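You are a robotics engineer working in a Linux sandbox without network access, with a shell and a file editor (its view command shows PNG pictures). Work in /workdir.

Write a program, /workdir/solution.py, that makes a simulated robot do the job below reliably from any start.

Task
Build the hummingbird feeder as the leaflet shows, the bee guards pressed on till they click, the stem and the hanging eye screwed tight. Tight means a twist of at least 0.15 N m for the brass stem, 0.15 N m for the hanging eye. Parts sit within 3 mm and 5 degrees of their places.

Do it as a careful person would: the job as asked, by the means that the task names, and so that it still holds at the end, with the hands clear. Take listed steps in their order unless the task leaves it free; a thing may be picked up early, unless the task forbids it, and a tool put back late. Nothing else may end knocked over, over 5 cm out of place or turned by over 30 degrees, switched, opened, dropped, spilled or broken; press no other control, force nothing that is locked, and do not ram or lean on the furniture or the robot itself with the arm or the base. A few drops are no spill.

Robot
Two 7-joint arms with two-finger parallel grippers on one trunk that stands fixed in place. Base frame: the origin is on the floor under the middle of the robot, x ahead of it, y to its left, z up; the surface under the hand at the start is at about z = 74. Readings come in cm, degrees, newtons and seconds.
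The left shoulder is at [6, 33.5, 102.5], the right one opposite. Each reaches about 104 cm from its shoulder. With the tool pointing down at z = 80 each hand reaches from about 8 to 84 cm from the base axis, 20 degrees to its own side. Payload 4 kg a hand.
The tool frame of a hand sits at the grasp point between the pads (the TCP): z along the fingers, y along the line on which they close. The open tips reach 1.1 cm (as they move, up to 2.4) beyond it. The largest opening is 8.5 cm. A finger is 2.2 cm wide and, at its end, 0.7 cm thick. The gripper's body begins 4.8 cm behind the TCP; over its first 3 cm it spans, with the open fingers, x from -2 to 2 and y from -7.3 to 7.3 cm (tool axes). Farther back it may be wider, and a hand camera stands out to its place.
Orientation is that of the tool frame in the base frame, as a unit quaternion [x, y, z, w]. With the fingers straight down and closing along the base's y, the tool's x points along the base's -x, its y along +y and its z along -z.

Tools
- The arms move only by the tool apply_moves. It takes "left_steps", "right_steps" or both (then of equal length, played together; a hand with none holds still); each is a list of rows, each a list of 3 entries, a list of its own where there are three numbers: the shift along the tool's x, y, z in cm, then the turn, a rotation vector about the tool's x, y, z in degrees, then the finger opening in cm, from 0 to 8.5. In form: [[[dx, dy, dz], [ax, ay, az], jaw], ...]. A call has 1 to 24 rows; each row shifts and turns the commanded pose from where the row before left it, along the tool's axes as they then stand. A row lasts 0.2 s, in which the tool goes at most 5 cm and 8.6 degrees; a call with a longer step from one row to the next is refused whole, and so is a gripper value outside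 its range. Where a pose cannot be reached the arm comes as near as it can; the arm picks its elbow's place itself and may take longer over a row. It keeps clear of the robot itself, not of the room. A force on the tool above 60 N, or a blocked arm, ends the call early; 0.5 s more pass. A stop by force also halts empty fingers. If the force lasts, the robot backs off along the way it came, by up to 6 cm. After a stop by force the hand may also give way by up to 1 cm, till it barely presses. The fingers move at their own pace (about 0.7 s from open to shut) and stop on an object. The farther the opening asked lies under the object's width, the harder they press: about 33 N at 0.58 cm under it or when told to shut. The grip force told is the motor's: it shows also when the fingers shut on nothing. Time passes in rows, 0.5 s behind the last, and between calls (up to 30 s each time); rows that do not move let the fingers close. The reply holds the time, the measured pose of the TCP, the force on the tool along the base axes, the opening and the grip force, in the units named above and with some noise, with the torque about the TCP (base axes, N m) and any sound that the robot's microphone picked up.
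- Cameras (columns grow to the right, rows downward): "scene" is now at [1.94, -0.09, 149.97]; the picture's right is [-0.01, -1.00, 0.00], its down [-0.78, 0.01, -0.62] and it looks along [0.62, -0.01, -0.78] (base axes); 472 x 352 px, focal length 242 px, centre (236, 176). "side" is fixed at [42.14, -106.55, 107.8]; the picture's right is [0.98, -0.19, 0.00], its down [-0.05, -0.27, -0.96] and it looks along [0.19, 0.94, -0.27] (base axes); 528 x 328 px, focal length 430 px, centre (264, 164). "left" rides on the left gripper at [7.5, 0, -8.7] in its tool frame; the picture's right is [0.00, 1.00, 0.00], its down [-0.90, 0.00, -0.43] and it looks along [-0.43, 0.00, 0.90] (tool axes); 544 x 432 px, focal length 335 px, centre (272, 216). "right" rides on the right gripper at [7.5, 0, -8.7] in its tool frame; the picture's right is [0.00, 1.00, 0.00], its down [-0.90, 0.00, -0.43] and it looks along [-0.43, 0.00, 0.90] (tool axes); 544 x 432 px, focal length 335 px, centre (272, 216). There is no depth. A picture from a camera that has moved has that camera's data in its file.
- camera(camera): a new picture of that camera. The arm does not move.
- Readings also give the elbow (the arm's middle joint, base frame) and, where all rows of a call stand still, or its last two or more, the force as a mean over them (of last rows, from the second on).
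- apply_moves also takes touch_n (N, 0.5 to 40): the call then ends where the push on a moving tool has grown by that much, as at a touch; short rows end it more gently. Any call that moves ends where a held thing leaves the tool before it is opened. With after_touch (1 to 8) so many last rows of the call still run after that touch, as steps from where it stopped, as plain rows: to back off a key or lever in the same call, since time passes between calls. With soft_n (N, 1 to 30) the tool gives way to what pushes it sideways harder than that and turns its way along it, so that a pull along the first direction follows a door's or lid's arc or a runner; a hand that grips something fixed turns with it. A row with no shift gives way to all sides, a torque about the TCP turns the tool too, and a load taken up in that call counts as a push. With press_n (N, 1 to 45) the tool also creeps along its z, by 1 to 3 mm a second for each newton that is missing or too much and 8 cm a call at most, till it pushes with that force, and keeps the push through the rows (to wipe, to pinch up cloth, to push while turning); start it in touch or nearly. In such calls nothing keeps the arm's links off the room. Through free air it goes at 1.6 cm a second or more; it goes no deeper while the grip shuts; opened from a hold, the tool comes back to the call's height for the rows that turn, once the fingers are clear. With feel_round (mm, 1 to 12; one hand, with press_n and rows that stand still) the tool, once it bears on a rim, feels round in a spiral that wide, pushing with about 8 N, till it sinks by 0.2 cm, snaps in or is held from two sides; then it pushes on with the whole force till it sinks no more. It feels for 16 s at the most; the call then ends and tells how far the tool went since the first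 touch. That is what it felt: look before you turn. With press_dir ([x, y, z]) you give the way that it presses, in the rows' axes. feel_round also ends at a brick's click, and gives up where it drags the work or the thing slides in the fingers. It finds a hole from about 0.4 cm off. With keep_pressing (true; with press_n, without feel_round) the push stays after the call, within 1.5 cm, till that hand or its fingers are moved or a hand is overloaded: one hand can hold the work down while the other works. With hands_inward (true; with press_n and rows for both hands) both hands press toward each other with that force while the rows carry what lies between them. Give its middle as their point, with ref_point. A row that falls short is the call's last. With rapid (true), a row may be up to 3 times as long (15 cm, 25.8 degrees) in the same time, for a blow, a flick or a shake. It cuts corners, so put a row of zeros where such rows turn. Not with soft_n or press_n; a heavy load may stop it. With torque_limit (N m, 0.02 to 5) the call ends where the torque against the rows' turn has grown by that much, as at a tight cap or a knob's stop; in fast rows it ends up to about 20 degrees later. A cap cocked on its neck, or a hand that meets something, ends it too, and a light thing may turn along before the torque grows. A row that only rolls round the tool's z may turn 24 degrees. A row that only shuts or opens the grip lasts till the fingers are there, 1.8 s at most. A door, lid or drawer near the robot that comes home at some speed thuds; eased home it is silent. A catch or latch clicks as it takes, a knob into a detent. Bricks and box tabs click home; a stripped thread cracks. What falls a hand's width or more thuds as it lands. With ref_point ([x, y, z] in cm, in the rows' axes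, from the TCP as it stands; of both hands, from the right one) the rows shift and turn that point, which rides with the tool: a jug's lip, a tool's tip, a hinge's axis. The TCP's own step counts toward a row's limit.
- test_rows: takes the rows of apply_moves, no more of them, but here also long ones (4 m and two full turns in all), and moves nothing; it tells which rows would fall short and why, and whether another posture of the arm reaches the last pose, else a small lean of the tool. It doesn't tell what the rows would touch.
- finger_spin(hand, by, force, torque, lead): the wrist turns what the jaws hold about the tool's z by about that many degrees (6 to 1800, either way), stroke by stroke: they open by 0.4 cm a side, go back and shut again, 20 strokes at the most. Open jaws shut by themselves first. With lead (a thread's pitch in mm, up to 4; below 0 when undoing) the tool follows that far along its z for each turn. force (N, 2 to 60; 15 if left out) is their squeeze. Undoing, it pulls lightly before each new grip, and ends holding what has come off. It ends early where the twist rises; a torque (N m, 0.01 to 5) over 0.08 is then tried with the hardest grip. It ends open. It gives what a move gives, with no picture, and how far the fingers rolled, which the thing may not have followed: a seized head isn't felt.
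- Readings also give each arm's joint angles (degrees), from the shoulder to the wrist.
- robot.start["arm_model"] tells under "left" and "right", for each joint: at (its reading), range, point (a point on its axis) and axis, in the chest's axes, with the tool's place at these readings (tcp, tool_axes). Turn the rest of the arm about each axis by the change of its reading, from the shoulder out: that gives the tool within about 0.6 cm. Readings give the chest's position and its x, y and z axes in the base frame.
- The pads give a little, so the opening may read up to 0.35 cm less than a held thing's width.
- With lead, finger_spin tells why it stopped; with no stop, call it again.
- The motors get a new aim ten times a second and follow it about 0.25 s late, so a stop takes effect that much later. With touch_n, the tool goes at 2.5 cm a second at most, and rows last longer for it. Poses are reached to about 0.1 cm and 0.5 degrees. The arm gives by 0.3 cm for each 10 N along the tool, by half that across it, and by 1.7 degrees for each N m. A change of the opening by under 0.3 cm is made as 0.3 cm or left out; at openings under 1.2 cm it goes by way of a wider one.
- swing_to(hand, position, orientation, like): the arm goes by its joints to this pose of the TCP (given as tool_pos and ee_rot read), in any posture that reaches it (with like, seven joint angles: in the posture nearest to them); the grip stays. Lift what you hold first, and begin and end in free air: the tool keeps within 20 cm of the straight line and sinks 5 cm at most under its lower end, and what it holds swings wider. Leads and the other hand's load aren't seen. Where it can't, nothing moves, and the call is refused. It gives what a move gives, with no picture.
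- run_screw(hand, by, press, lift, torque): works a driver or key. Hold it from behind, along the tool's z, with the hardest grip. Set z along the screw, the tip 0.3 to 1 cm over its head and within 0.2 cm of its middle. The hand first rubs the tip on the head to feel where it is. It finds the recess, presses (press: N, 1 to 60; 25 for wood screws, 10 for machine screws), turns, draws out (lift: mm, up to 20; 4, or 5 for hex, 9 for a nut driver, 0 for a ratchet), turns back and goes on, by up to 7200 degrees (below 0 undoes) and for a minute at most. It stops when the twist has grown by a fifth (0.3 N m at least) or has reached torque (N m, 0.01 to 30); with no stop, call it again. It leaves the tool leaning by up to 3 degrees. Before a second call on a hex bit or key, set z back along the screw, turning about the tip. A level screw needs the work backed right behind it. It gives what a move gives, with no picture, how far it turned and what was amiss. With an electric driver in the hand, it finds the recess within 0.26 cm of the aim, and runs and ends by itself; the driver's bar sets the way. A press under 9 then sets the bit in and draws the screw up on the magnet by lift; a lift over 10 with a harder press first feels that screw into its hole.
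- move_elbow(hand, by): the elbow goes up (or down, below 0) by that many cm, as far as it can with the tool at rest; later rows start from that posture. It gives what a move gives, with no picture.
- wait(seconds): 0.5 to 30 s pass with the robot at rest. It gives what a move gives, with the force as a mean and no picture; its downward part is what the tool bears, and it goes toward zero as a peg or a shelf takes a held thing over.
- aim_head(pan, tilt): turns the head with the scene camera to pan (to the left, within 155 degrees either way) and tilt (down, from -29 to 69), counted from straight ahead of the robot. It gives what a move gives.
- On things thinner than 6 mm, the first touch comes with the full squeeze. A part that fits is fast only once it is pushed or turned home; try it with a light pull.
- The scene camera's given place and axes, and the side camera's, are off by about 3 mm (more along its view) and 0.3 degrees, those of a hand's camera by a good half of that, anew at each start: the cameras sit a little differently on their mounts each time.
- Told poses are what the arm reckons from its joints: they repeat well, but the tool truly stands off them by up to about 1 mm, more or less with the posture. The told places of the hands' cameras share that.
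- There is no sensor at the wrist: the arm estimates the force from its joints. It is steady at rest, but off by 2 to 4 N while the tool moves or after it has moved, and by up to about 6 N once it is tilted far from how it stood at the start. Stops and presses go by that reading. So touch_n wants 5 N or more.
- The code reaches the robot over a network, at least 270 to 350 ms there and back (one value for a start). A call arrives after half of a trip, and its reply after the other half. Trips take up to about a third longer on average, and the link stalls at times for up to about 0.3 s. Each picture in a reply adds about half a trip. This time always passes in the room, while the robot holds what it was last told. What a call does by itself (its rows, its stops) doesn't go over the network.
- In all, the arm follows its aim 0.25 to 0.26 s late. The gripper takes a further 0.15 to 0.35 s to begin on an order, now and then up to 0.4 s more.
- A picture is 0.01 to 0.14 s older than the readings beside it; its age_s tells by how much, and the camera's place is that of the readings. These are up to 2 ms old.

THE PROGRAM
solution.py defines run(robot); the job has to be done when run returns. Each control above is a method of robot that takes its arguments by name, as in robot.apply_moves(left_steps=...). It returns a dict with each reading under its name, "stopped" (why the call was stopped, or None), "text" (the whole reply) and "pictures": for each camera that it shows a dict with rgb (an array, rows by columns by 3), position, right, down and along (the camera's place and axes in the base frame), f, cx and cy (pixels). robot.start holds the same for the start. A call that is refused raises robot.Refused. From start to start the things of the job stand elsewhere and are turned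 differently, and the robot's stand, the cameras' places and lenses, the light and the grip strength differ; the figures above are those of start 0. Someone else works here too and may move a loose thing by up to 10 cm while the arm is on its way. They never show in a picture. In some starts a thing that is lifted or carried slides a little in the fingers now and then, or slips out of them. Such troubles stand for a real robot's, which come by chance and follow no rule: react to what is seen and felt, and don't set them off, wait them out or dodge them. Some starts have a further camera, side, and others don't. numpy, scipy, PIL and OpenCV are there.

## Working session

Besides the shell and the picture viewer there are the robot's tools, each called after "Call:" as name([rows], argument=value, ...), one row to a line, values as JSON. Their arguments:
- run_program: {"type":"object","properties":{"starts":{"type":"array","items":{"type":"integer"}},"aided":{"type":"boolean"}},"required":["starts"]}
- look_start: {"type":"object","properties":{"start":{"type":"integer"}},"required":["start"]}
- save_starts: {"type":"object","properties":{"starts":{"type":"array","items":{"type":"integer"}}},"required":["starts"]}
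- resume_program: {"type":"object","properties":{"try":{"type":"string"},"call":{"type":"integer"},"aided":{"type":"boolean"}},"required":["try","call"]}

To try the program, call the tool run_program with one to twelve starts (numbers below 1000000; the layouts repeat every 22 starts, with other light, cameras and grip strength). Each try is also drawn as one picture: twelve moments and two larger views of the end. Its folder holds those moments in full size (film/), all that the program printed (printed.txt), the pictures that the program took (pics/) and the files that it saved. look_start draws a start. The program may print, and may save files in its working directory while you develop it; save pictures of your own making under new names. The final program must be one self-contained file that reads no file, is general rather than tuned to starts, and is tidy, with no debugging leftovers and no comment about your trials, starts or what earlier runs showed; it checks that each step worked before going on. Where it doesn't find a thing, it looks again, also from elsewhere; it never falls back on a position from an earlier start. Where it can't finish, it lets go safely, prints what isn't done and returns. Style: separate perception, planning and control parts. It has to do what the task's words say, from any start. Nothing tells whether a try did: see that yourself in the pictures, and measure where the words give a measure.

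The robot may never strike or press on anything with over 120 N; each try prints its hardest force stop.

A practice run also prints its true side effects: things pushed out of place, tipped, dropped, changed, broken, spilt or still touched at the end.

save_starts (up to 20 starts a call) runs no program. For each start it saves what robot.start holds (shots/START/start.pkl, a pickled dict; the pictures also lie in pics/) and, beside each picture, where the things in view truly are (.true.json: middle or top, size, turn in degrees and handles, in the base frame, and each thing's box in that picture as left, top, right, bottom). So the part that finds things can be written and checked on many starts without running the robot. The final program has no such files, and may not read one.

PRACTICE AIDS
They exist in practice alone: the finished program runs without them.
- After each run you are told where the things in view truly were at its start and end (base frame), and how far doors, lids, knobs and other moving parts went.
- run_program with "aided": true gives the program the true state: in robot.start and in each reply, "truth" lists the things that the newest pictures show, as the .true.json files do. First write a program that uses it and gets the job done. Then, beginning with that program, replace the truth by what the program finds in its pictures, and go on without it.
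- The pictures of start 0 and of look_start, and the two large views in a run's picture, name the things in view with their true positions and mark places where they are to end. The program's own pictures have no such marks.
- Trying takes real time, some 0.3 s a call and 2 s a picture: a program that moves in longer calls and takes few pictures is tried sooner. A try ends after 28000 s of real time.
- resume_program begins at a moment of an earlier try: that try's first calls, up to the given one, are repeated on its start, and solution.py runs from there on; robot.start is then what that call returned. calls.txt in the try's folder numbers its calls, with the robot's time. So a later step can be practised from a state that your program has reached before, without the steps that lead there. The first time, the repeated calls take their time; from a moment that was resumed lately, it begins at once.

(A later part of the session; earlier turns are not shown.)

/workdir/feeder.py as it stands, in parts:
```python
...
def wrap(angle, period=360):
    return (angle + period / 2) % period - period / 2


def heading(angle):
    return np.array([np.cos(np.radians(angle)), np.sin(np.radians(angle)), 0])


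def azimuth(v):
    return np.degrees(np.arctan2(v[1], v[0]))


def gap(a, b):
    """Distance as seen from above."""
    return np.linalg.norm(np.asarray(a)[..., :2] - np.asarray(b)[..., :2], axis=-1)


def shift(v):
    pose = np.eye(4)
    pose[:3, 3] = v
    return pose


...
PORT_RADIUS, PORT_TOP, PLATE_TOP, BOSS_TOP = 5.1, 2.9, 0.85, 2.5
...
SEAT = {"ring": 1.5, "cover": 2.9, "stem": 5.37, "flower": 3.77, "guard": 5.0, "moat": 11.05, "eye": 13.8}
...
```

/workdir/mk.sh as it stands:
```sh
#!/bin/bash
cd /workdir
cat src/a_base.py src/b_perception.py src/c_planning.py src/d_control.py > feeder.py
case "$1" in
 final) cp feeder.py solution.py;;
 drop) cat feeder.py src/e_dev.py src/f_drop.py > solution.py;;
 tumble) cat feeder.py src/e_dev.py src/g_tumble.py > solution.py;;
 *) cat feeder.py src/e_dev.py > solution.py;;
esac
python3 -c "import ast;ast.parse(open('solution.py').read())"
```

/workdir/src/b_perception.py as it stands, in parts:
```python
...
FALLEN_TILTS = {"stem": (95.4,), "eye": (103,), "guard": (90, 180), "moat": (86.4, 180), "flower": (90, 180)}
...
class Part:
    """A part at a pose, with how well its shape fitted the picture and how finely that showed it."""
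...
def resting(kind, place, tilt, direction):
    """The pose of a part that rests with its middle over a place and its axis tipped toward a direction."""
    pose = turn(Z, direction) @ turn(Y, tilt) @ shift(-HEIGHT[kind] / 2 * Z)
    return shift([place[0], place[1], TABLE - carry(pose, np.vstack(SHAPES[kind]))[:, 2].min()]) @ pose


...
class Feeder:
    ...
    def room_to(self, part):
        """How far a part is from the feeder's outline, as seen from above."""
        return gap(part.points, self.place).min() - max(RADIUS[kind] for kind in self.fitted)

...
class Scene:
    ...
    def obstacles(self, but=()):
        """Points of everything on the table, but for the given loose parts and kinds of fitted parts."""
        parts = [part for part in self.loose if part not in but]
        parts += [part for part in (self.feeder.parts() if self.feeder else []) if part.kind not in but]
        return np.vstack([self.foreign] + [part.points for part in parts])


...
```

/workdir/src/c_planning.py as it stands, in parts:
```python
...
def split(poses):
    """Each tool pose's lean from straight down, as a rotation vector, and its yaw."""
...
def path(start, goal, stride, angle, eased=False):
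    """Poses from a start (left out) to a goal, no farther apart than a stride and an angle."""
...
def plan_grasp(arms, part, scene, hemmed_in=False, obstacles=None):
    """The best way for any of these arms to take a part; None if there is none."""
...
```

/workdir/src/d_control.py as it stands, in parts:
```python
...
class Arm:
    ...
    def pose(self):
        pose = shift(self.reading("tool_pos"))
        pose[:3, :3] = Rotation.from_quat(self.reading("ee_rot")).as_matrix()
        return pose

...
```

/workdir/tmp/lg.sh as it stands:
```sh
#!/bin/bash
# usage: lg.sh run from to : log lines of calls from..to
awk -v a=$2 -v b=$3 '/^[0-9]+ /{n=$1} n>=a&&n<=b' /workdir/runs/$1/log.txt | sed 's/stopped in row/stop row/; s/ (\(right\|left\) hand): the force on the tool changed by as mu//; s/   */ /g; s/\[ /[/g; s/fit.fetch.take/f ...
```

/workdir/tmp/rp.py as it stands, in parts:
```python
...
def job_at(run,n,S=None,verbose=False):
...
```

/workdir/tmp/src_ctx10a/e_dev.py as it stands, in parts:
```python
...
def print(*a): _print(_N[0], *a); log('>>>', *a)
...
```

```bash
cd /workdir; cat runs/040_start120/printed.txt; n=$(grep "go on" runs/040_start120/printed.txt | cut -d' ' -f1); bash tmp/lg.sh 040_start120 $((n-24)) $((n+30)) 190
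```

```text
35 Trouble: the nectar dish slipped out of the fingers.
164 The brass stem took a twist of -0.07 N m.
170 The brass stem took a twist of 0.42 N m.
397 Trouble: the hanging eye doesn't go on.
466 The hanging eye took a twist of -0.02 N m.
471 The hanging eye took a twist of 0.20 N m.
478 The hanging eye took a twist of 0.31 N m.
481 The feeder is built.
486 calls, 1258 s robot, 1953 s real
373 install.put_on.fetch.take.pinch.look shot 96
 measure_held (0.0) shift [0.03 0.06 0. ] eye [72.18 19.41 74.78] t103 q1.00 
 plan_put_down (0.1) [62.72 -19.35 76.33] y100 l58
374 install.put_on.fetch.put_down.travel.move 908s r 23 [62.94 -19.48 77.75] y100 l57.9 w 2.21 F [-1 1 -2] M 0.21 q [51 78 38 54 15 79 -119] 
375 install.put_on.fetch.put_down.feel 911s r 12 [62.83 -19.47 76.22] y100 l57.9 w 2.21 F [-3 1 2] M 0.37 q [51 80 38 53 15 78 -120] 
376 install.put_on.fetch.put_down.let_go.grip 913s r 2 [62.83 -19.48 76.22] y100 l57.8 w 5.47 F [-2 1 -1] M 0.38 q [51 80 38 53 15 78 -120] 
377 install.put_on.fetch.put_down.rise.move 915s r 5 [62.83 -19.43 83.25] y100 l57.9 w 5.47 F [-1 1 0] M 0.16 q [52 73 39 56 16 81 -116] 
 plan_grasp (0.0) eye right fit 2.9 [63.11 -21.11 78.95] y-170 l0
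378 install.put_on.fetch.take.travel.move 920s r 19 [63.18 -21.2 86.35] y-170 l0.2 w 2.95 F [-2 -1 -1] M -0.05 q [8 46 -8 71 6 63 -6] 
379 install.put_on.fetch.take.sight.look shot 97
 sight (0.1) eye [62.67 -20.77 76.6 ] t0 q0.88 
 plan_grasp (0.0) eye right fit 0.2 [62.67 -20.77 78.39] y-169 l0
380 install.put_on.fetch.take.pinch.travel.move 922s r 3 [62.71 -20.86 82.52] y-169 l0.2 w 2.95 F [0 -1 -1] M -0.07 q [8 49 -8 74 7 58 -5] 
381 install.put_on.fetch.take.pinch.feel 925s r 9 [62.74 -20.92 78.36] y-169 l0.3 w 2.95 F [-1 0 -1] M -0.06 q [8 52 -7 75 7 53 -6] 
382 install.put_on.fetch.take.pinch.grip 927s r 2 [62.75 -20.92 78.38] y-169 l0.2 w 0.48 F [-1 0 -1] M -0.06 q [8 52 -7 75 7 53 -6] 
383 install.put_on.fetch.take.pinch.look shot 98
 measure_held (0.0) shift [0.04 -0.15 0. ] eye [62.74 -21.08 76.6 ] t0 q1.00 
 plan_seating (0.0) [46.66 -0.82 92.15] y-113 l0 port None
 plan_seating (0.0) [46.66 -0.82 92.15] y-113 l0 port None
384 install.put_on.line_up.travel.move 932s r 16 [46.13 -2.36 94.57] y-113 l0.3 w 0.48 F [0 0 0] M -0.02 q [23 34 -24 82 14 67 18] 
385 install.put_on.line_up.look shot 99
 measure_held (0.0) shift [-0.39 0.11 0. ] eye [45.98 -2.23 92.8 ] t0 q1.00 
 follow (0.0) True [46.94 -0.7 ] spin -123.0 
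386 install.put_on.insert.move 934s r 2 [46.67 -0.72 93.75] y-113 l0.2 w 0.48 F [-1 1 -1] M 0.07 q [25 36 -23 80 14 67 18] 
387 install.put_on.insert.settle.move 936s r 1 [46.66 -0.74 93.64] y-113 l0.2 w 0.48 F [-1 2 -1] M 0.1 q [25 36 -23 80 14 67 18] 
388 install.put_on.insert.settle.move 937s r 1 [46.52 -0.59 93.66] y-113 l0.2 w 0.48 F [0 2 -1] M 0.1 q [25 36 -23 80 14 67 17] 
389 install.put_on.insert.feel 940s r 11 [46.55 -0.53 93.14] y-113 l0.3 w 0.48 F [0 1 0] M 0.17 q [25 36 -23 80 15 67 17] stop row 10
390 install.put_on.insert.feel_round 958s r 2 [46.54 -0.5 93.14] y-113 l0.3 w 0.48 F [-1 1 5] M 0.04 q [25 36 -23 81 14 66 17] the right tool went since the first touch: [-0.02, 0.02, 0.0]
391 install.put_on.insert.move 959s r 1 [46.56 -0.61 93.23] y-113 l0.2 w 0.48 F [0 1 -2] M 0.03 q [25 36 -23 80 15 66 17] 
392 install.put_on.insert.settle.move 960s r 1 [46.55 -0.66 93.49] y-112 l0.4 w 0.48 F [0 1 -2] M 0.0 q [25 36 -23 80 14 67 18] 
393 install.put_on.insert.settle.move 961s r 1 [46.48 -0.59 93.59] y-112 l0.5 w 0.48 F [0 0 -2] M -0.07 q [25 36 -23 80 14 68 18] 
394 install.put_on.insert.settle.move 962s r 1 [46.56 -0.62 93.67] y-113 l0.2 w 0.48 F [0 0 -4] M 0.01 q [25 36 -23 80 14 67 17] 
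395 install.put_on.insert.feel 964s r 11 [46.5 -0.64 93.15] y-113 l0.2 w 0.48 F [1 0 0] M 0.05 q [25 36 -23 81 15 66 17] stop row 8c
396 install.put_on.insert.feel_round 982s r 2 [46.49 -0.62 93.14] y-113 l0.6 w 0.48 F [0 1 6] M 0.0 q [25 36 -22 81 14 65 17] the right tool went since the first touch: [-0.01, 0.01, 0.0]
397 install.put_on.insert.move 983s r 1 [46.41 -0.74 93.22] y-113 l0.1 w 0.48 F [-1 0 -1] M 0.01 q [25 36 -23 81 14 66 18] 
>>> Trouble: the hanging eye doesn't go on.
 plan_put_down (0.1) [50.66 -22.8 78.35] y-129 l0
398 recover.free_hand.put_down.travel.move 988s r 19 [50.49 -22.89 79.71] y-129 l0.5 w 0.48 F [-1 0 -2] M 0.03 q [3 40 -15 102 15 40 25] 
399 recover.free_hand.put_down.feel 991s r 12 [50.48 -22.82 78.37] y-129 l0.5 w 0.48 F [1 2 -1] M -0.05 q [4 41 -14 103 16 38 24] stop row 12
400 recover.free_hand.put_down.let_go.grip 993s r 2 [50.49 -22.81 78.37] y-129 l0.5 w 3.0 F [1 2 -1] M -0.06 q [4 41 -14 103 16 38 24] 
401 recover.free_hand.put_down.rise.move 995s r 5 [50.56 -22.88 83.11] y-129 l0.4 w 3.0 F [0 0 -1] M -0.13 q [2 36 -16 101 14 45 26] 
402 recover.look_over.travel.move 998s r 8 [50.85 -22.47 96.01] y-120 l0.3 w 8.47 F [1 2 -2] M -0.03 q [-2 27 -22 90 10 65 38] 
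403 recover.look_over.look shot 100
404 recover.find_feeder.look_over.travel.move 1002s r 11 [47. 0.83 99.95] y-90 l0.2 w 8.47 F [0 0 -2] M -0.02 q [24 36 -29 70 17 79 38] 
405 recover.find_feeder.look_over.look shot 101
 follow (0.0) True [47.32 -0.62] spin -123.0 
 plan_grasp (0.0) eye right fit 1.4 [50.39 -22.7 78.39] y-128 l0
406 install.put_on.fetch.take.travel.move 1006s r 12 [50.61 -22.88 85.9 ] y-128 l0.3 w 3.0 F [0 -1 -2] M 0.11 q [1 34 -17 99 12 49 28] 
407 install.put_on.fetch.take.sight.look shot 102
 sight (0.1) eye [50.34 -22.68 76.6 ] t0 q0.88 
 plan_grasp (0.0) eye right fit 0.4 [50.34 -22.68 78.39] y-129 l0
408 install.put_on.fetch.take.pinch.travel.move 1008s r 3 [50.49 -22.77 82.59] y-129 l0.3 w 3.0 F [-2 -1 0] M 0.01 q [3 37 -15 102 14 43 26] 
409 install.put_on.fetch.take.pinch.settle.move 1009s r 1 [50.39 -22.81 82.63] y-129 l0.3 w 3.0 F [-2 -1 0] M 0.0 q [3 37 -15 102 14 43 26] 
410 install.put_on.fetch.take.pinch.settle.move 1010s r 1 [50.38 -22.69 82.63] y-129 l0.3 w 3.0 F [-2 -1 0] M 0.01 q [3 37 -15 102 14 43 25] 
411 install.put_on.fetch.take.pinch.feel 1013s r 9 [50.31 -22.66 78.4 ] y-129 l0.2 w 3.0 F [-2 -2 -1] M 0.06 q [4 41 -14 104 15 37 24] 
412 install.put_on.fetch.take.pinch.grip 1015s r 2 [50.34 -22.67 78.49] y-129 l0.3 w 0.43 F [-2 -2 0] M 0.06 q [4 41 -14 104 15 37 24] 
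413 install.put_on.fetch.take.pinch.look shot 103
 measure_held (0.0) shift [-0.18 0.13 0. ] eye [50.16 -22.55 76.6 ] t0 q1.00 
 plan_seating (0.0) [47.33 -0.6 92.25] y-105 l0 port None
 plan_seating (0.0) [47.33 -0.6 92.25] y-105 l0 port None
414 install.put_on.line_up.travel.move 1020s r 14 [47.04 -2.17 94.75] y-105 l0.2 w 0.43 F [0 -1 -1] M -0.05 q [23 35 -24 80 14 68 27] 
415 install.put_on.line_up.look shot 104
 measure_held (0.0) shift [-0. 0. 0.] eye [46.9 -2.06 92.87] t0 q1.00 
 follow (0.0) True [47.34 -0.61] spin -123.0 
416 install.put_on.insert.move 1022s r 2 [47.48 -0.67 93.82] y-105 l0.2 w 0.43 F [-1 1 0] M 0.09 q [24 37 -24 78 15 68 26] 
417 install.put_on.insert.settle.move 1023s r 1 [47.42 -0.59 93.83] y-105 l0.4 w 0.43 F [-1 1 -1] M 0.06 q [25 36 -24 79 15 68 25] 
418 install.put_on.insert.feel 1026s r 11 [47.45 -0.66 93.03] y-105 l0.4 w 0.43 F [-1 0 -1] M 0.1 q [25 37 -23 80 15 66 25] stop row 11
419 install.put_on.insert.feel_round 1043s r 2 [47.5 -0.57 92.65] y-104 l0.2 w 0.43 F [-1 -1 6] M 0.03 q [25 37 -23 80 15 66 26] the right tool went since the first touch: [0.03, 0.06, 0.0]
420 install.put_on.stroke 1050s r 24 [47.38 -0.61 92.19] y75 l0.3 w 4.49 F [-1 0 1] M -0.09 q [51 36 22 82 -14 65 -131] 
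421 install.put_on.stroke 1055s r 21 [47.41 -0.56 92.15] y-105 l0.4 w 4.49 F [-2 -2 -2] M 0.09 q [25 37 -22 80 15 65 26] 
422 install.screw_down.sight_feeder.look shot 105
 centre_on_brass (0.0) no
 follow (0.0) True [47.44 -0.45] spin -123.0 
423 install.screw_down.stroke 1062s r 24 [47.33 -0.51 92.18] y75 l0.2 w 0.48 F [-2 -3 8] M 0.1 q [52 36 24 81 -15 66 -131] 
424 install.screw_down.stroke 1068s r 23 [47.33 -0.44 91.93] y-105 l0.3 w 4.49 F [0 -2 0] M 0.11 q [26 37 -21 80 14 65 26] 
425 install.screw_down.sight_feeder.look shot 106
 centre_on_brass (0.0) no
 follow (0.0) True [47.26 -0.23] spin -124.0 
426 install.screw_down.stroke 1074s r 24 [47.23 -0.28 92.12] y75 l0.2 w 0.48 F [1 -3 8] M 0.09 q [52 36 23 81 -15 65 -131] 
427 install.screw_down.stroke 1080s r 23 [47.2 -0.2 91.89] y-105 l0.4 w 4.49 F [0 0 -2] M 0.02 q [26 37 -22 80 15 65 26] 
```

```bash
cd /workdir; cat tmp/rp.py tmp/mkresume.py; cat src/f_drop.py; grep -n "^def \|^class \|    def " src/b_perception.py
```

```text
"""replay helpers: scene and arm at a given call of a run"""
import sys,re; sys.path[:0]=['/workdir/tmp']
from sv import *
import feeder as F
def joints_at(run,hand,n):
    q=None
    for l in open(glob.glob(f'/workdir/runs/{run}')[0]+'/log.txt'):
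        m=re.match(r'(\d+) \S* \d+s (\w) \d+ \[(.*?)\].* w (\S+) .* q \[(.*?)\]',l)
        if m and int(m[1])<=n and m[2]==hand[0]: q=np.array(m[5].split(),float); w=float(m[4]); p=np.array(m[3].split(),float)
    return q,w,p
def job_at(run,n,S=None,verbose=False):
    S=S or load(run); st=pickle.load(open('/workdir/shots/0/start.pkl','rb'))
    class R: start=st
    job=Job(R); sc=job.scene
    for s in S:
        if s['n']>n: break
        if s['feeder']: sc.feeder=feeder_of(s)
        t=s['tag']
        if t.startswith('first_look') or t.endswith('sight.look') or 'look_over' in t and 'confirm' not in t or 'search' in t:
            v=view(s,S); seen=sc.note(v)
            if verbose: print(s['n'],t,[(p.kind,p.middle[:2].round(1).tolist(),round(tilt_of(p.pose)),round(p.quality,2)) for p in seen])
            if t.startswith('first_look'): sc.chart(v); last=s['n']
            elif not sc.room.any(): sc.finish_chart()
        if t.endswith('pinch.look'):
            c=min(sc.loose,key=lambda p:gap(p.middle,place_of(s['tool']))-10*(p.kind=='ring')*(gap(p.middle,place_of(s['tool']))<11)); sc.loose.remove(c)
    for h,a in job.arms.items():
        q,w,p=joints_at(run,h,n); T=a.chain.forward(q[None])[0][0]; T[:3,3]=p
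        job.link.readings.update({h+'_joint angles':q,h+'_width':w,h+'_tool_pos':p,h+'_ee_rot':Rotation.from_matrix(T[:3,:3]).as_quat()}); a.aim=a.pose; a.jaw=w
    return job
"""mkresume.py RUN CALL [RUN CALL ...]: dev solution.py that goes on from these moments"""
import sys,base64,zlib,subprocess; sys.path[:0]=['/workdir/tmp']
from rp import *
import feeder as F
subprocess.run(['/workdir/mk.sh']); states=[]
st=pickle.load(open('/workdir/shots/0/start.pkl','rb'))
for run,n in zip(sys.argv[1::2],map(int,sys.argv[2::2])):
    S=load(run); job=job_at(run,n,S); sc=job.scene; f=sc.feeder; sc.loose=[p for p in sc.loose if p.kind not in f.fitted]
    own={h:[s for s in S if s['cam']==h and s['table'] is not None][0] for h in SIDE}
    states.append(dict(at=[place_of(a.pose) for a in job.arms.values()],loose=[(p.kind,p.pose,p.quality) for p in sc.loose],room=sc.room.astype(np.float16),foreign=sc.foreign.astype(np.float16),feeder=(f.pose,f.fitted,f.ports),
        arms={h:(own[h]['table'],own[h]['mount'],job.arms[h].mount) for h in SIDE},model=st['arm_model']))
    print(run,n,[(p.kind,p.middle) for p in sc.loose],list(f.fitted),f.ports)
blob=base64.b64encode(zlib.compress(pickle.dumps(states))).decode()
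open('/workdir/solution.py','a').write(f'''
import base64,zlib
_STATES=pickle.loads(zlib.decompress(base64.b64decode("{blob}")))
_init0=Link.__init__
def _init(self,robot):
    _init0(self,robot); R=self.readings
    self.state=min(_STATES,key=lambda s:sum(np.linalg.norm(p-R[h+"_tool_pos"]) for p,h in zip(s["at"],SIDE)))
    R.setdefault("arm_model",self.state["model"]); R["pictures"]={{h:dict(position=[0,0,0],right=X,down=Y,along=Z) for h in SIDE}}
Link.__init__=_init
def _build(self):
    s=self.link.state; sc=self.scene
    sc.loose=[Part(*p) for p in s["loose"]]; sc.room=s["room"].astype(float); sc.foreign=s["foreign"].astype(float)
    sc.feeder=Feeder((0,0)); sc.feeder.pose,sc.feeder.fitted,sc.feeder.ports=s["feeder"]
    for h,a in self.arms.items(): a.table,a.mount_error,a.mount=s["arms"][h]; a.jaw=min(8.5,max(0,a.width))
    self.arm=min(self.arms.values(),key=lambda a:gap(place_of(a.pose),sc.feeder.place))
    left=list(self.steps())[len(sc.feeder.parts()):]
    try:
        self.recover(Trouble())
        while left: self.attempt(left[0][1],*left[0][2]); left.pop(0)
        print("built")
    except Trouble: print("not done")
    self.withdraw()
Job.build=_build
''')
# practice only: let go of parts on purpose, or aim beside the seat, to exercise the recoveries
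_DROP, _AIM_OFF = 0.25, 0.2
_RNG = []; _ARMED = []; _DONE = {}
def _rng():
    if not _RNG: _RNG.append(np.random.RandomState(int(abs(_JOB[0].link.robot.start['left_tool_pos'][0] * 1000 + _JOB[0].link.robot.start['pictures']['left']['rgb'].sum())) % 2**31))
    return _RNG[0]
_line_up0, _play0 = Job.line_up, Arm.play
def _line_up(self, arm):
    key = (arm.load.kind, self.feeder.count(arm.load.kind))
    if key not in _DONE and _rng().rand() < _DROP: _ARMED.append(1)
    _DONE[key] = 1
    try: seated, port = _line_up0(self, arm)
    finally: _ARMED.clear()
    if arm.load.kind in ON_PORT and _rng().rand() < 0.4: seated = shift(_AIM_OFF * heading(_rng().rand() * 360)) @ seated; log('      aim off')
    return seated, port
def _play(self, poses, jaws=None, **options):
    if _ARMED and self.load and not options:
        near = [i for i, p in enumerate(poses) if gap(place_of(p @ self.load.pose), _JOB[0].feeder.place) < 11 + RADIUS[self.load.kind]]
        if near:
            i = _rng().choice(near); _ARMED.clear(); load, self.load = self.load, None
            poses = list(poses[:i + 1]) + [poses[i]] * 2; j = max(0, i - 2)
            _play0(self, poses, [SHUT] * j + [load.release + 1] * (len(poses) - j)); self.grip(SHUT)
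            log('      DROPPED', load.kind, 'from', place_of(poses[i] @ load.pose), 'feeder', _JOB[0].feeder.place)
            raise Trouble(f'TEST drop of the {load.kind}')
    return _play0(self, poses, jaws, **options)
Job.line_up, Arm.play = _line_up, _play
19:def grow(mask, pixels):
24:def sample(image, pixels, order=1):
28:def edge_distance(mask):
35:def peak_of(grid, values, radius):
42:def camera_pose(picture):
48:def chroma(rgb):
54:def table_colour(picture):
60:class View:
63:    def __init__(self, picture, tool, width, table, mount_error=(0, 0, 0)):
82:    def without(self, covered):
88:    def behind(self, part):
92:    def crop(self, low, high):
102:    def project(self, points):
106:    def scale(self, point):
110:    def on_level(self, pixels, height):
115:    def clear(self, pixels):
120:    def hulls(self, shape, pose):
129:    def draw(self, shape, pose):
135:    def outline(self, shape, pose):
151:    def share_seen(self, shape, pose):
154:    def overlap(self, shape, pose, mask):
158:    def fit(self, shape, pose, mask, *freedom, **options):
161:    def shades(self, points):
165:    def level_patch(self, image, point, reach, pitch):
173:    def spot_contrast(self, point, radius, rim, reach):
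180:        def mean(kernel):
188:    def dark_spot(self, point, radius, rim, reach):
192:    def rosette(self, point, reach):
204:    def share(self, colour, points):
211:def fit_shape(sights, shape, pose, shifts=(X, Y), turns=(), reach=4.0, pivot=(0, 0, 0)):
220:    def moved(amounts):
226:    def misses(amounts):
231:    def slopes(amounts):
244:def mount_error(view, width):
261:class Part:
269:    def shape(self):
273:    def points(self):
277:    def middle(self):
281:    def bottom(self):
285:    def standing(self):
289:    def inverted(self):
293:    def lying(self):
296:    def levelled(self):
304:def resting(kind, place, tilt, direction):
310:def attitudes(kind):
317:def find_round(view, colour, point, reach, weight):
327:def find_dish(view, place):
329:    def weight(radius):
337:def find_ring(view, guess, reach=14):
339:    def weight(radius):
354:def settle(view, kind, pose, mask, reach=4.0):
366:def by_its_mark(view, part):
377:def facing(view, part):
382:def shows_foot(view, flower):
388:def wrong_end(view, part):
398:def marks_agree(view, part):
411:def sharpen(view, part):
436:def identify(view, blob, kinds):
459:def find_parts(view):
487:def measure_held(view, part):
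500:def has_slid(view, part):
509:class Feeder:
512:    def __init__(self, place):
518:    def place(self):
521:    def seat(self, kind, port=None):
525:    def part(self, kind):
528:    def add(self, kind, pose=None, port=None):
536:    def drop(self, kind, port):
542:    def count(self, kind):
545:    def free_ports(self, kind):
550:    def marks(self, port):
556:    def parts(self):
560:    def room_to(self, part):
564:    def silhouette(self, view):
570:    def correct(self, pose):
576:    def follow(self, view):
592:    def brass(self):
601:    def centre_on_brass(self, view, limit):
610:    def find_ports(self, view):
618:        def showing(kind, radius, height):
629:    def find_eye(self, view):
637:    def port_place(self, view, port):
644:    def port_shows(self, view, port):
655:    def shows(self, view, kind, port):
675:class Scene:
680:    def __init__(self):
689:    def known(self, kind):
692:    def needed(self, kind):
695:    def missing(self, kind):
699:    def likeliest(self, kind):
703:    def remove(self, part):
706:    def note(self, view):
721:    def chart(self, view):
727:    def finish_chart(self):
742:    def room_at(self, spots):
746:    def beyond_table(self, view):
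750:    def relief(self, view, colour):
761:    def obstacles(self, but=()):
768:def carve(views, masks, reliefs, place, reach, ceiling):
784:def find_stray(scene, views, kind):
798:    def agreement(pose):
```

```bash
cd /workdir; sed -n 258,316p src/b_perception.py; sed -n 485,816p src/b_perception.py
```

```text
@dataclass(eq=False)
class Part:
    """A part at a pose, with how well its shape fitted the picture and how finely that showed it."""
    kind: str
    pose: np.ndarray
    quality: float = 1.0
    detail: float = 0.0

    @property
    def shape(self):
        return SHAPES[self.kind]

    @property
    def points(self):
        return carry(self.pose, CLOUD[self.kind])

    @property
    def middle(self):
        return carry(self.pose, HEIGHT[self.kind] / 2 * Z)

    @property
    def bottom(self):
        return self.points[:, 2].min()

    @property
    def standing(self):
        return self.kind in BIG or tilt_of(self.pose) < 25

    @property
    def inverted(self):
        return tilt_of(self.pose) > 155

    @property
    def lying(self):
        return not (self.standing or self.inverted)

    def levelled(self):
        """This part as it would rest on the table, in the nearest attitude that it can keep there."""
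        tilt = tilt_of(self.pose)
        usual = min((0, *FALLEN_TILTS.get(self.kind, ())), key=lambda usual: abs(usual - tilt))
        turned = Part(self.kind, turn(heading(azimuth(self.pose[:3, 2]) + 90), usual - tilt, self.middle) @ self.pose)
        return Part(self.kind, shift((TABLE - turned.bottom) * Z) @ turned.pose)


def resting(kind, place, tilt, direction):
    """The pose of a part that rests with its middle over a place and its axis tipped toward a direction."""
    pose = turn(Z, direction) @ turn(Y, tilt) @ shift(-HEIGHT[kind] / 2 * Z)
    return shift([place[0], place[1], TABLE - carry(pose, np.vstack(SHAPES[kind]))[:, 2].min()]) @ pose


def attitudes(kind):
    """The (tilt, direction) pairs to try for a loose part."""
    spins = {"eye": (0, 45, 90, 135), "flower": (0, 24, 48)}.get(kind, (0,))
    return [(tilt, direction) for tilt in (0, *FALLEN_TILTS.get(kind, ()))
            for direction in (range(0, 360, 20) if tilt % 180 else spins)]




def measure_held(view, part):
    """The pose of a part between the fingers, free to have shifted on the level; None if it isn't made out."""
    if part.kind in (*HOLES, "guard") and part.standing:
        return by_its_mark(view, part)
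    if part.kind == "flower":
        return None
    shapes = {"dish": [ROD], "stem": [part.shape, STEM_OVER_RED]}.get(part.kind, [part.shape])
    mask = view.masks["gold" if part.kind == "dish" else COLOUR[part.kind]]
    guess = find_ring(view, part.pose, 2).pose if part.kind == "ring" else part.pose
    pose, quality = max((view.fit(shape, guess, mask, reach=6) for shape in shapes), key=lambda fit: fit[1])
    return pose if quality > 0.4 else None


def has_slid(view, part):
    """Whether a held part has moved in the fingers; one that sinks seems to come toward the camera."""
    pose = measure_held(view, part)
    if pose is None:
        return True
    moved = place_of(pose) - place_of(part.pose)
    return moved @ view.tool[:3, 0] > 0.22 or np.linalg.norm(moved) > 0.55


class Feeder:
    """What has been built so far: where it stands and how it is turned (port 0 lies on its x)."""

    def __init__(self, place):
        self.pose = upright(place, TABLE)
        self.fitted = {"dish": np.eye(4)}
        self.ports = [0] * 5

    @property
    def place(self):
        return place_of(self.pose)

    def seat(self, kind, port=None):
        offset = 0 * X if port is None else PORT_RADIUS * heading(72 * port)
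        return self.pose @ shift(offset + SEAT[kind] * Z)

    def part(self, kind):
        return Part(kind, self.pose @ self.fitted[kind])

    def add(self, kind, pose=None, port=None):
        """Enters a part on its seat, turned as in the given pose."""
        if port is None:
            spin = 0 if pose is None else azimuth(pose[:3, 0]) - azimuth(self.pose[:3, 0])
            self.fitted[kind] = shift(SEAT[kind] * Z) @ turn(Z, spin * (kind != "cover"))
        else:
            self.ports[port] += 1

    def drop(self, kind, port):
        if port is None:
            del self.fitted[kind]
        else:
            self.ports[port] -= 1

    def count(self, kind):
        return sum(part.kind == kind for part in self.parts())

    def free_ports(self, kind):
        if kind not in ON_PORT:
            return [None]
        return [port for port, count in enumerate(self.ports) if count == ON_PORT.index(kind)]

    def marks(self, port):
        """The points that have to be seen to find a port or the axis."""
        if port is None:
            return carry(self.pose, np.vstack(self.brass()))
        return carry(self.seat("cover", port), circle(0.6, PORT_TOP))

    def parts(self):
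        return [self.part(kind) for kind in self.fitted] + [
            Part(kind, self.seat(kind, port)) for port, count in enumerate(self.ports) for kind in ON_PORT[:count]]

    def room_to(self, part):
        """How far a part is from the feeder's outline, as seen from above."""
        return gap(part.points, self.place).min() - max(RADIUS[kind] for kind in self.fitted)

    def silhouette(self, view):
        shapes = [carry(part.pose, piece) for part in self.parts() if part.kind != "ring" for piece in part.shape]
        if "ring" in self.fitted:
            shapes.append(carry(self.pose, drum(PERCH_RADIUS + 0.3, 2.5, 3.1)))
        return grow(view.draw(shapes, np.eye(4)), 4)

    def correct(self, pose):
        """Takes a better pose of the dish and the cover, with the ring left where it was seen."""
        if "ring" in self.fitted:
            self.fitted["ring"] = inverse(pose) @ self.part("ring").pose
        self.pose = pose

    def follow(self, view):
        """Finds the feeder again: by the perch ring once that is on, and then by the brass on its axis."""
        if "ring" in self.fitted:
            ring = find_ring(view, self.part("ring").pose)
            if ring.quality < 0.45:
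                return self.centre_on_brass(view, 1.0)
            self.pose = ring.pose @ inverse(self.fitted["ring"])
            self.centre_on_brass(view, 0.35)
            return True
        if self.centre_on_brass(view, 1.0):
            return True
        dish = find_dish(view, self.place)
        if dish.quality > 0.5 and gap(dish.middle, self.place) > 0.5:
            self.pose = dish.pose
        return self.centre_on_brass(view, 1.5)

    def brass(self):
        """The shape of the thread that stands out on top, in the feeder's frame."""
        top = max(self.fitted, key=lambda kind: self.fitted[kind][2, 3])
        if top == "stem":
            return [carry(self.fitted[top], piece) for piece in SHAPES[top][2:]]
        if top == "moat":
            return [drum(0.25, SEAT["eye"], ENTRY["eye"])]
        return [drum(0.25, SEAT["stem"], ENTRY["stem"])] if top == "cover" else ROD

    def centre_on_brass(self, view, limit):
        if "eye" in self.fitted or view.share_seen(self.brass(), self.pose) < 0.95:
            return False
        pose, quality = view.fit(self.brass(), self.pose, view.masks["gold"], reach=6)
        if quality < 0.55 or gap(place_of(pose), self.place) > limit:
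            return False
        self.correct(pose)
        return True

    def find_ports(self, view):
        """Turns the feeder's frame to the ports, by their dots, flowers and guards; tells whether they were seen."""
        spins = azimuth(self.pose[:3, 0]) + np.arange(-36, 36, 0.5)
        spots = self.place + [[PORT_RADIUS * heading(spin + 72 * port) for port in range(5)] for spin in spins]
        grid, contrast = view.spot_contrast(self.place + (SEAT["cover"] + PORT_TOP) * Z, *PORT_DOT, PORT_RADIUS + 0.4)
        cells = (spots - grid[0, 0]) / (grid[1, 1] - grid[0, 0] + Z)
        dots = sample(ndimage.gaussian_filter(ndimage.maximum_filter(contrast.clip(0), 5), 2), cells[..., 1::-1])

        def showing(kind, radius, height):
            pixels = view.project(spots[:, :, None] + circle(radius, SEAT[kind] + height))
            return (sample(view.masks[COLOUR[kind]], pixels, 0) & view.clear(pixels)).mean(axis=2)

        tops = np.where(np.equal(self.ports, 2), showing("guard", 0.7, 0.8), np.minimum(dots / 0.15, 1))
        score = ndimage.gaussian_filter1d((tops + showing("flower", 1.2, 1.2)).mean(axis=1), 3, mode="wrap")
        seen = score.max() > np.median(score) + 0.18
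        if seen:
            self.correct(upright(self.place, TABLE, spins[score.argmax()]))
        return seen

    def find_eye(self, view):
        """Sees which way the eye's ring faces; tells whether it was seen."""
        guesses = [self.seat("eye") @ turn(Z, spin) for spin in range(0, 180, 30)]
        fits = [view.fit(SHAPES["eye"][1:], pose, view.masks["gold"], (Z,), (Z,)) for pose in guesses]
        pose, quality = max(fits, key=lambda fit: fit[1])
        self.add("eye", pose)
        return quality > 0.45

    def port_place(self, view, port):
        """Where a port's dot is seen, or else where it should be."""
        self.find_ports(view)
        top = self.seat("cover", port)[:3, 3] + PORT_TOP * Z
        dot, contrast = view.dark_spot(top, *PORT_DOT, 0.4)
        return dot if contrast > 0.12 else top

    def port_shows(self, view, port):
        """How many parts a port is seen to bear; None where it is hidden."""
        tall = [carry(part.pose, piece) for part in self.parts() if part.kind in ("stem", "moat", "eye")
                for piece in part.shape]
        view = view.without(grow(view.draw(tall, np.eye(4)), 2)) if tall else view
        gold = view.share("gold", carry(self.seat("guard", port), circle(0.6, 1.3)))
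        white = view.share("white", carry(self.seat("flower", port), circle(1.2, 1.2)))
        if gold is None or white is None:
            return None
        return 2 if gold > 0.7 else int(white > 0.6)

    def shows(self, view, kind, port):
        """Whether a part is seen on its seat."""
        if kind == "ring":
            ring = find_ring(view, self.part("ring").pose, 3)
            if not self.centre_on_brass(view, 1.5) or ring.quality < 0.6 or gap(ring.middle, self.place) > 0.3:
                return False
            self.fitted["ring"] = inverse(self.pose) @ ring.pose
            return True
        if not self.follow(view):
            return False
        if port is not None:
            self.find_ports(view)
            return self.port_shows(view, port) == self.ports[port]
        if kind == "moat":
            return (view.share("red", carry(self.seat("moat"), circle(0.65, 0.1))) or 0) > 0.75
        if kind == "stem":
            return self.centre_on_brass(view, 0.6)
        return self.find_ports(view) if kind == "cover" else self.find_eye(view)


class Scene:
    """What is known of the table top: the loose parts, the feeder, and the other things on it."""

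    CELLS = np.stack(np.meshgrid(np.arange(15.0, 116), np.arange(-85.0, 86), [TABLE], indexing="ij"), -1)[:, :, 0]

    def __init__(self):
        self.loose = []
        self.feeder = None
        self.viewed = np.zeros(self.CELLS.shape[:2], bool)
        self.bare = self.viewed.copy()
        self.room = np.zeros(self.CELLS.shape[:2])
        self.foreign = np.zeros((0, 3))
        self.failed_grasps = []

    def known(self, kind):
        return [part for part in self.loose if part.kind == kind]

    def needed(self, kind):
        return COUNT[kind] - (self.feeder.count(kind) if self.feeder else 0)

    def missing(self, kind):
        """Whether a part of this kind is neither fitted nor known to lie somewhere."""
        return len(self.known(kind)) < self.needed(kind)

    def likeliest(self, kind):
        """The best seen parts of a kind, as many as are still needed."""
        return sorted(self.known(kind), key=lambda part: -part.quality)[:self.needed(kind)]

    def remove(self, part):
        self.loose = [old for old in self.loose if old.kind != part.kind or gap(old.middle, part.middle) > 1.5]

    def note(self, view):
        """Brings the loose parts within reach up to date with a view, and gives those seen in it."""
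        if self.feeder:
            view = view.without(self.feeder.silhouette(view))
        self.loose = [part for part in self.loose if (view.share("table", part.points) or 0) < 0.9]
        seen = [part for part in find_parts(view)
                if gap(part.middle, SHOULDERS).min() < REACH and not (self.feeder and self.feeder.room_to(part) < 0)]
        for part in seen:
            part.detail = part.quality * view.scale(part.middle)
            same = [old for old in self.loose
                    if gap(old.middle, part.middle) < (6 if old.kind == part.kind and old.kind in BIG else 1.5)]
            if not any(old.detail > part.detail and gap(old.middle, part.middle) < 1 for old in same):
                self.loose = [old for old in self.loose if old not in same] + [part]
        return seen

    def chart(self, view):
        pixels = view.project(self.CELLS)
        clear = view.clear(pixels)
        self.viewed |= clear
        self.bare |= clear & sample(view.masks["table"], pixels, 0)

    def finish_chart(self):
        """Works out the free table top; what stands on it and is no part counts as tall."""
        top = self.bare.copy()
        for part in self.loose:
            top |= gap(self.CELLS, part.middle) < RADIUS[part.kind] + 2
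        labels, _ = ndimage.label(ndimage.binary_opening(top))
        top = ndimage.binary_fill_holes(labels == np.bincount(labels[labels > 0]).argmax())
        hull = cv2.convexHull(cv2.findNonZero(top.astype(np.uint8)))
        within = cv2.fillConvexPoly(np.zeros(top.shape, np.uint8), hull, 1) > 0
        foreign = ndimage.binary_opening(within & self.viewed & ~top, np.ones((3, 3)))
        edge = self.CELLS[foreign & ~ndimage.binary_erosion(foreign)]
        self.foreign = (edge + np.arange(1, 34, 2)[:, None, None] * Z).reshape(-1, 3)
        self.room = ndimage.distance_transform_edt(np.pad(top, 1))[1:-1, 1:-1]
        self.loose = [part for part in self.loose if self.room_at(part.middle[None]) > 1.5]

    def room_at(self, spots):
        """How far within the free table top these spots are."""
        return sample(self.room, (spots - self.CELLS[0, 0])[..., 1::-1])

    def beyond_table(self, view):
        """The pixels that don't show the table top or what is on it."""
        return self.room_at(view.on_level(np.indices(view.size)[::-1].transpose(1, 2, 0), TABLE)) < 2.5

    def relief(self, view, colour):
        """For each pixel, the top of the known piece that covers it, and whether that piece may show the colour."""
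        parts = self.feeder.parts() + [part for part in self.loose if self.feeder.room_to(part) < 22]
        pieces = [(carry(part.pose, piece), COLOUR[part.kind]) for part in parts for piece in part.shape]
        tops, alike = np.zeros(view.size), np.zeros(view.size, bool)
        for piece, own in sorted(pieces, key=lambda pair: pair[0][:, 2].max()):
            covered = view.draw([piece], np.eye(4))
            tops[covered] = piece[:, 2].max()
            alike[covered] = own in (colour, "gold") or own == "pale" and colour != "red"
        return tops, grow(alike, 3)

    def obstacles(self, but=()):
        """Points of everything on the table, but for the given loose parts and kinds of fitted parts."""
        parts = [part for part in self.loose if part not in but]
        parts += [part for part in (self.feeder.parts() if self.feeder else []) if part.kind not in but]
        return np.vstack([self.foreign] + [part.points for part in parts])


def carve(views, masks, reliefs, place, reach, ceiling):
    """The largest lump of space about the feeder that shows in two of the masks and is not seen to be empty."""
    across, up = np.arange(-reach, reach, 0.3), np.arange(0.3, ceiling, 0.3)
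    cells = place + np.stack(np.meshgrid(across, across, up, indexing="ij"), -1)
    votes, empty = np.zeros(cells.shape[:3], int), gap(cells, place) > np.where(up < 8, reach, 6)
    for view, mask, (tops, alike) in zip(views, masks, reliefs):
        pixels = view.project(cells)
        exposed = view.clear(pixels) & ~sample(alike, pixels, 0) & (sample(tops, pixels, 0) < cells[..., 2])
        shown = sample(grow(mask, 2), pixels, 0)
        votes += exposed & shown
        empty |= exposed & ~shown
    labels, count = ndimage.label((votes >= 2) & ~empty)
    weights = ndimage.sum_labels(np.maximum(votes - 1.7, 0), labels, np.arange(count + 1)) * (np.arange(count + 1) > 0)
    return cells[labels == weights.argmax()] if weights.max() > 30 else None


def find_stray(scene, views, kind):
    """A part that has come down on or beside the feeder, by views from several sides; None if there is none."""
    shape, core = SHAPES[kind], CLOUD[kind].mean(axis=0)
    views = [view.without(scene.beyond_table(view)) for view in views]
    reliefs = [scene.relief(view, COLOUR[kind]) for view in views]
    masks = [ndimage.binary_opening(view.masks[COLOUR[kind]] & ~alike & ~view.hidden)
             for view, (_, alike) in zip(views, reliefs)]
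    lump = carve(views, masks, reliefs, scene.feeder.place, 16 + 1.3 * RADIUS[kind], SEAT[kind] + 4.5)
    if lump is None:
        return None
    centre = (lump.min(axis=0) + lump.max(axis=0)) / 2 if kind == "ring" else lump.mean(axis=0)
    sights = [(view.without(grow(alike | (tops > centre[2] + 0.3), 2)), mask & grow(view.draw([lump], np.eye(4)), 4))
              for view, mask, (tops, alike) in zip(views, masks, reliefs)]

    def agreement(pose):
        return np.mean([view.overlap(shape, pose, mask) - wrong_end(view, Part(kind, pose)) / 2
                        for view, mask in sights])

    poses = [shift(centre) @ turn(Z, direction) @ turn(Y, tilt) @ shift(-core) for tilt, direction in attitudes(kind)]
    poses = poses[:1] + sorted(poses[1:], key=agreement)[-4:]
    fits = [fit_shape(sights, shape, pose, (X, Y, Z), (X, Y, Z), 3 * RADIUS[kind], core) for pose in poses]
    fits += [fit_shape(sights, shape, pose @ turn(X, 180, core), (X, Y, Z), (X, Y, Z), 2, core)
             for pose, _ in fits if kind == "moat"]
    stray = Part(kind, *max(fits, key=lambda fit: fit[1] + agreement(fit[0])))
    if kind in BIG:
        stray.pose = max((stray.pose @ turn(Z, spin) for spin in range(0, 72, 4)), key=agreement)
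    on_cover = "cover" in scene.feeder.fitted and gap(stray.points, scene.feeder.place).max() < 8.5
    support = TABLE + on_cover * (SEAT["cover"] + PLATE_TOP)
    if stray.bottom < support + {"moat": 0.2, "flower": 0.8}.get(kind, 0.5):
        if kind == "flower" and not stray.lying:  # its shaded foot makes a level flower seem to lean
            stray.pose = stray.levelled().pose
        stray.pose = shift((support - stray.bottom) * Z) @ stray.pose
    return stray if stray.quality > 0.35 else None
```

```bash
cd /workdir; cat tmp/ed.py; grep -n "FALLEN_TILTS =" -A2 src/b_perception.py; cat > tmp/t_hem.py <<'E'
"""Monte Carlo: strays on the cover; is there a rescue grasp?"""
import sys,time; sys.path[:0]=['/workdir/tmp']
from rp import *
kind=sys.argv[1]; N=int(sys.argv[2]); rng=np.random.RandomState(1)
job=job_at('040_start121',354); sc=job.scene; f=sc.feeder
sc.loose=[p for p in sc.loose if p.kind!='dish' and f.room_to(p)>1]
bad=0
for n in range(N):
    while True:
        k=rng.randint(0,5)
        ports=[1]*(5-k)+[2]*k if kind=='guard' else [0]*(5-k)+[1]*k
        rng.shuffle(ports); f.ports=list(ports)
        tilt=rng.choice([0,90,90,90,180] if kind=='guard' else [0,0,180,180,FALLEN_TILTS['flower'][0]]); r=rng.uniform(2,4.2); a=rng.uniform(0,360); d=rng.uniform(0,360)
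        p=Part(kind,shift((SEAT['cover']+PLATE_TOP)*Z)@resting(kind,f.place+r*heading(a),tilt,d))
        obs=sc.obstacles(); obs=obs[obs[:,2]>p.bottom+0.1]
        dist=cKDTree(obs).query(p.points)[0].min()
        if dist>0.17 and gap(p.points,f.place).min()>1.3: break
    t=time.time(); g=plan_grasp(job.arms.values(),p,sc,True)
    bad+=g is None
    print(f'r{r:.1f} az{wrap(a-azimuth(f.pose[:3,0]),72):.0f} tilt{tilt} dir{wrap(d-a,180):.0f}',[int(x) for x in ports],'None' if g is None else f'cost {g.cost:.1f} lean {np.degrees(np.linalg.norm(split(g.pose[None])[0])):.0f} open {g.handle.opening:.1f}',f'{time.time()-t:.1f}s',flush=True)
print('none',bad,'of',N)
E
./mk.sh >/dev/null; python3 tmp/t_hem.py guard 40
```

```text
def edit(p,pairs):
    p='/workdir/src/'+p; s=open(p).read()
    for a,b in pairs:
        assert s.count(a)==1,(a,s.count(a)); s=s.replace(a,b)
    open(p,'w').write(s)
16:FALLEN_TILTS = {"stem": (95.4,), "eye": (103,), "guard": (90, 180), "moat": (86.4, 180), "flower": (90, 180)}
17-
18-
r2.2 az6 tilt0 dir57 [2, 2, 1, 1, 2] None 22.4s
r3.2 az27 tilt90 dir-77 [1, 1, 2, 1, 1] None 7.3s
r3.8 az-35 tilt0 dir-77 [1, 2, 1, 1, 1] cost 12.2 lean 24 open 2.4 12.6s
r2.4 az-29 tilt90 dir-53 [1, 1, 1, 1, 1] None 6.8s
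r3.4 az33 tilt90 dir50 [2, 1, 1, 1, 2] None 7.8s
r2.2 az-24 tilt90 dir78 [2, 2, 1, 1, 1] None 7.3s
r2.6 az-28 tilt0 dir22 [2, 1, 2, 2, 1] None 24.5s
r2.2 az16 tilt0 dir-79 [1, 2, 1, 1, 1] None 22.0s
r2.3 az8 tilt180 dir85 [2, 2, 1, 2, 1] None 10.7s
r2.7 az-15 tilt90 dir-51 [2, 2, 1, 1, 1] cost 19.8 lean 12 open 2.2 7.1s
r2.0 az-14 tilt90 dir-86 [2, 1, 1, 1, 1] None 7.5s
r3.0 az22 tilt180 dir-80 [1, 1, 1, 1, 1] None 9.4s
r2.5 az-28 tilt0 dir-8 [1, 1, 2, 1, 1] None 20.8s
r2.6 az-3 tilt0 dir-31 [1, 2, 2, 1, 1] cost 13.9 lean 40 open 3.2 19.1s
r3.5 az34 tilt180 dir-71 [2, 1, 2, 1, 1] None 10.2s
r2.8 az-27 tilt0 dir17 [1, 1, 2, 1, 1] None 21.1s
r2.7 az-15 tilt180 dir-74 [1, 1, 1, 1, 1] None 9.4s
r3.1 az-30 tilt90 dir54 [2, 1, 1, 2, 1] None 7.0s
r3.3 az28 tilt180 dir-12 [1, 1, 2, 2, 1] None 10.2s
r2.6 az6 tilt90 dir59 [2, 2, 2, 2, 1] None 8.8s
r2.6 az15 tilt0 dir76 [1, 1, 1, 1, 1] None 21.0s
r2.6 az31 tilt90 dir62 [2, 2, 1, 2, 2] None 7.8s
r2.4 az15 tilt0 dir23 [1, 1, 1, 1, 1] None 20.1s
r4.0 az-34 tilt90 dir-46 [1, 1, 2, 1, 2] cost 17.4 lean 12 open 3.0 6.4s
r2.6 az-21 tilt90 dir30 [2, 1, 1, 1, 1] None 7.5s
r2.5 az30 tilt180 dir23 [2, 1, 1, 2, 1] None 10.1s
r3.1 az26 tilt180 dir77 [2, 2, 1, 2, 2] None 10.9s
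r2.6 az-7 tilt90 dir74 [1, 1, 1, 1, 1] None 6.8s
r2.7 az21 tilt90 dir24 [1, 1, 1, 1, 2] None 7.1s
r2.5 az35 tilt90 dir-67 [2, 1, 2, 1, 2] None 7.8s
r2.9 az32 tilt90 dir-80 [1, 2, 1, 2, 2] None 8.7s
r2.2 az21 tilt0 dir82 [2, 2, 2, 1, 2] None 25.3s
r3.0 az-33 tilt90 dir-1 [2, 1, 2, 2, 1] None 8.4s
r3.2 az33 tilt90 dir-42 [1, 1, 1, 2, 1] None 7.9s
r2.4 az-18 tilt90 dir70 [1, 1, 1, 2, 1] None 7.9s
r4.2 az35 tilt0 dir-84 [1, 2, 2, 1, 1] cost 10.3 lean 24 open 3.2 11.5s
r2.9 az28 tilt90 dir45 [1, 2, 2, 2, 1] None 8.1s
r2.2 az-6 tilt90 dir77 [1, 1, 1, 1, 2] None 7.5s
r2.2 az30 tilt0 dir73 [2, 1, 2, 2, 2] None 25.9s
r2.4 az36 tilt90 dir-68 [2, 2, 2, 1, 1] None 8.1s
none 35 of 40
```

```bash
cd /workdir; for f in runs/0[234]*/log.txt; do grep -q DROPPED $f && continue; r=$(basename $(dirname $f)); grep -h -B1 "slipped out" $f | grep -v "^--" | paste - - | sed -E "s/^([0-9]+) (\S+) .*\[ ?([-0-9. ]+)\] y.*Trouble: the (.*) slipped.*/$r \1 \4 [\3] \2/" | sed 's/install.put_on.//'; done | cut -c1-130; ls runs/0[234]*/log.txt | wc -l; grep -l DROPPED runs/0[234]*/log.txt | wc -l;  grep -H "find_stray.* guard" runs/0[234]*/log.txt | cut -c1-140 | grep -v 040_start121
```

```text
026_start1 90 brass stem [47.99 22.19 83.24] fit.fetch.put_down.travel.move
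026_start1 119 brass stem [51.86 26.44 80.16] fit.fetch.put_down.travel.move
026_start4 259 bee guard [45.07 -9.22 82.58] fit.line_up.travel.move
028_start35 50 perch ring [47.87  8.   84.86] line_up.travel.move
028_start35 230 flower [55.24 -15.84  89.71] line_up.travel.move
028_start35 337 bee guard [57.43 -29.64  81.8 ] line_up.travel.move
028_start35 362 bee guard [51.84 -34.56  81.89] fetch.put_down.travel.move
028_start35 422 bee guard [81.39 -31.2   79.25] fetch.put_down.travel.move
028_start36 353 ant moat [65.   24.99 78.63] recover.free_hand.put_down.travel.move
028_start38 342 ant moat [49.02 20.98 78.6 ] recover.free_hand.put_down.travel.move
030_start52 289 flower [48.74 -24.29  81.04] _build.again._fetch_loose.put_down.travel.move
030_start52 304 flower [40.16 -19.76  79.71] _build.again._fetch_loose.put_down.travel.move
040_start114 85 cover [51.75 -13.68  85.63] line_up.travel.move
040_start119 111 brass stem [50.14  7.25 89.29] line_up.travel.move
040_start120 35 nectar dish [46.28 -5.19 80.02] place_dish.put_down.travel.move
040_start121 226 flower [62.94 -26.4   81.39] line_up.travel.move
040_start121 258 flower [41.33 -24.94  84.2 ] line_up.travel.move
83
29
runs/027_start13/log.txt:      find_stray (0.8) guard [58.94 -2.81 74.84] t87 q0.89 true [59.0, -2.9, 74.8] yaw 178.0 tilt 90 err [-0.06  0.
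runs/027_start13/log.txt:      find_stray (0.8) guard [41.25  0.55 78.58] t3 q0.88 true [41.2, 0.5, 78.6] yaw -11.0 tilt 0 err [0.05 0.05] b
runs/027_start17/log.txt:      find_stray (0.7) guard [54.54  5.65 75.34] t1 q0.93 true [54.6, 5.7, 74.8] yaw 96.0 tilt 180 err [-0.06 -0.05
runs/027_start17/log.txt:      find_stray (0.9) guard [53.33  4.6  85.63] t50 q0.74 true [58.8, 5.8, 81.4] yaw -4.0 tilt 9 err [-5.47 -1.2 ]
runs/029_start41/log.txt:      find_stray (0.6) guard [45.83 16.64 74.81] t2 q0.86 true [45.8, 16.8, 74.8] yaw -81.0 tilt 0 err [ 0.03 -0.16
runs/029_start43/log.txt:      find_stray (0.7) guard [38.51 -3.27 78.59] t4 q0.85 true [38.4, -3.4, 78.6] yaw -111.0 tilt 0 err [0.11 0.13]
runs/029_start43/log.txt:      find_stray (0.7) guard [33.55 -3.86 75.46] t3 q0.85 true [33.6, -4.0, 74.8] yaw 150.0 tilt 180 err [-0.05  0.
runs/029_start47/log.txt:      find_stray (0.7) guard [29.11 -9.92 74.89] t84 q0.88 true [28.9, -10.0, 74.8] yaw 67.0 tilt 90 err [0.21 0.08
runs/029_start50/log.txt:      find_stray (0.7) guard [46.86 11.23 78.57] t2 q0.88 true [46.8, 11.4, 78.6] yaw -149.0 tilt 0 err [ 0.06 -0.1
runs/034_start58/log.txt:      find_stray (0.7) guard [44.07  6.16 78.59] t4 q0.84 true [44.1, 6.2, 78.6] yaw -130.0 tilt 0 err [-0.03 -0.04
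runs/034_start61/log.txt:      find_stray (0.7) guard [46.2   1.24 78.76] t72 q0.68 true [46.4, 1.3, 78.7] yaw -96.0 tilt 134 err [-0.2  -0.
runs/034_start61/log.txt:      find_stray (0.8) guard [50.03  2.21 78.87] t47 q0.76 true [50.2, 2.3, 78.7] yaw -96.0 tilt 134 err [-0.17 -0.
runs/034_start61/log.txt:      find_stray (0.7) guard [48.04 -1.1  78.85] t34 q0.72 true [48.2, -1.1, 78.7] yaw -95.0 tilt 134 err [-0.16 -0
runs/034_start63/log.txt:      find_stray (0.8) guard [46.56  0.72 78.58] t94 q0.75 true [46.6, 0.7, 78.6] yaw -167.0 tilt 90 err [-0.04  0.
runs/034_start64/log.txt:      find_stray (0.7) guard [ 44.75 -12.7   78.57] t175 q0.87 true [44.8, -12.8, 78.6] yaw 172.0 tilt 0 err [-0.05
runs/034_start64/log.txt:      find_stray (0.7) guard [41.18  0.58 78.57] t175 q0.88 true [41.2, 0.6, 78.6] yaw -36.0 tilt 0 err [-0.02 -0.0
runs/034_start65/log.txt:      find_stray (0.7) guard [47.02  1.33 78.58] t173 q0.82 true [47.1, 1.3, 78.6] yaw -63.0 tilt 0 err [-0.08  0.0
```

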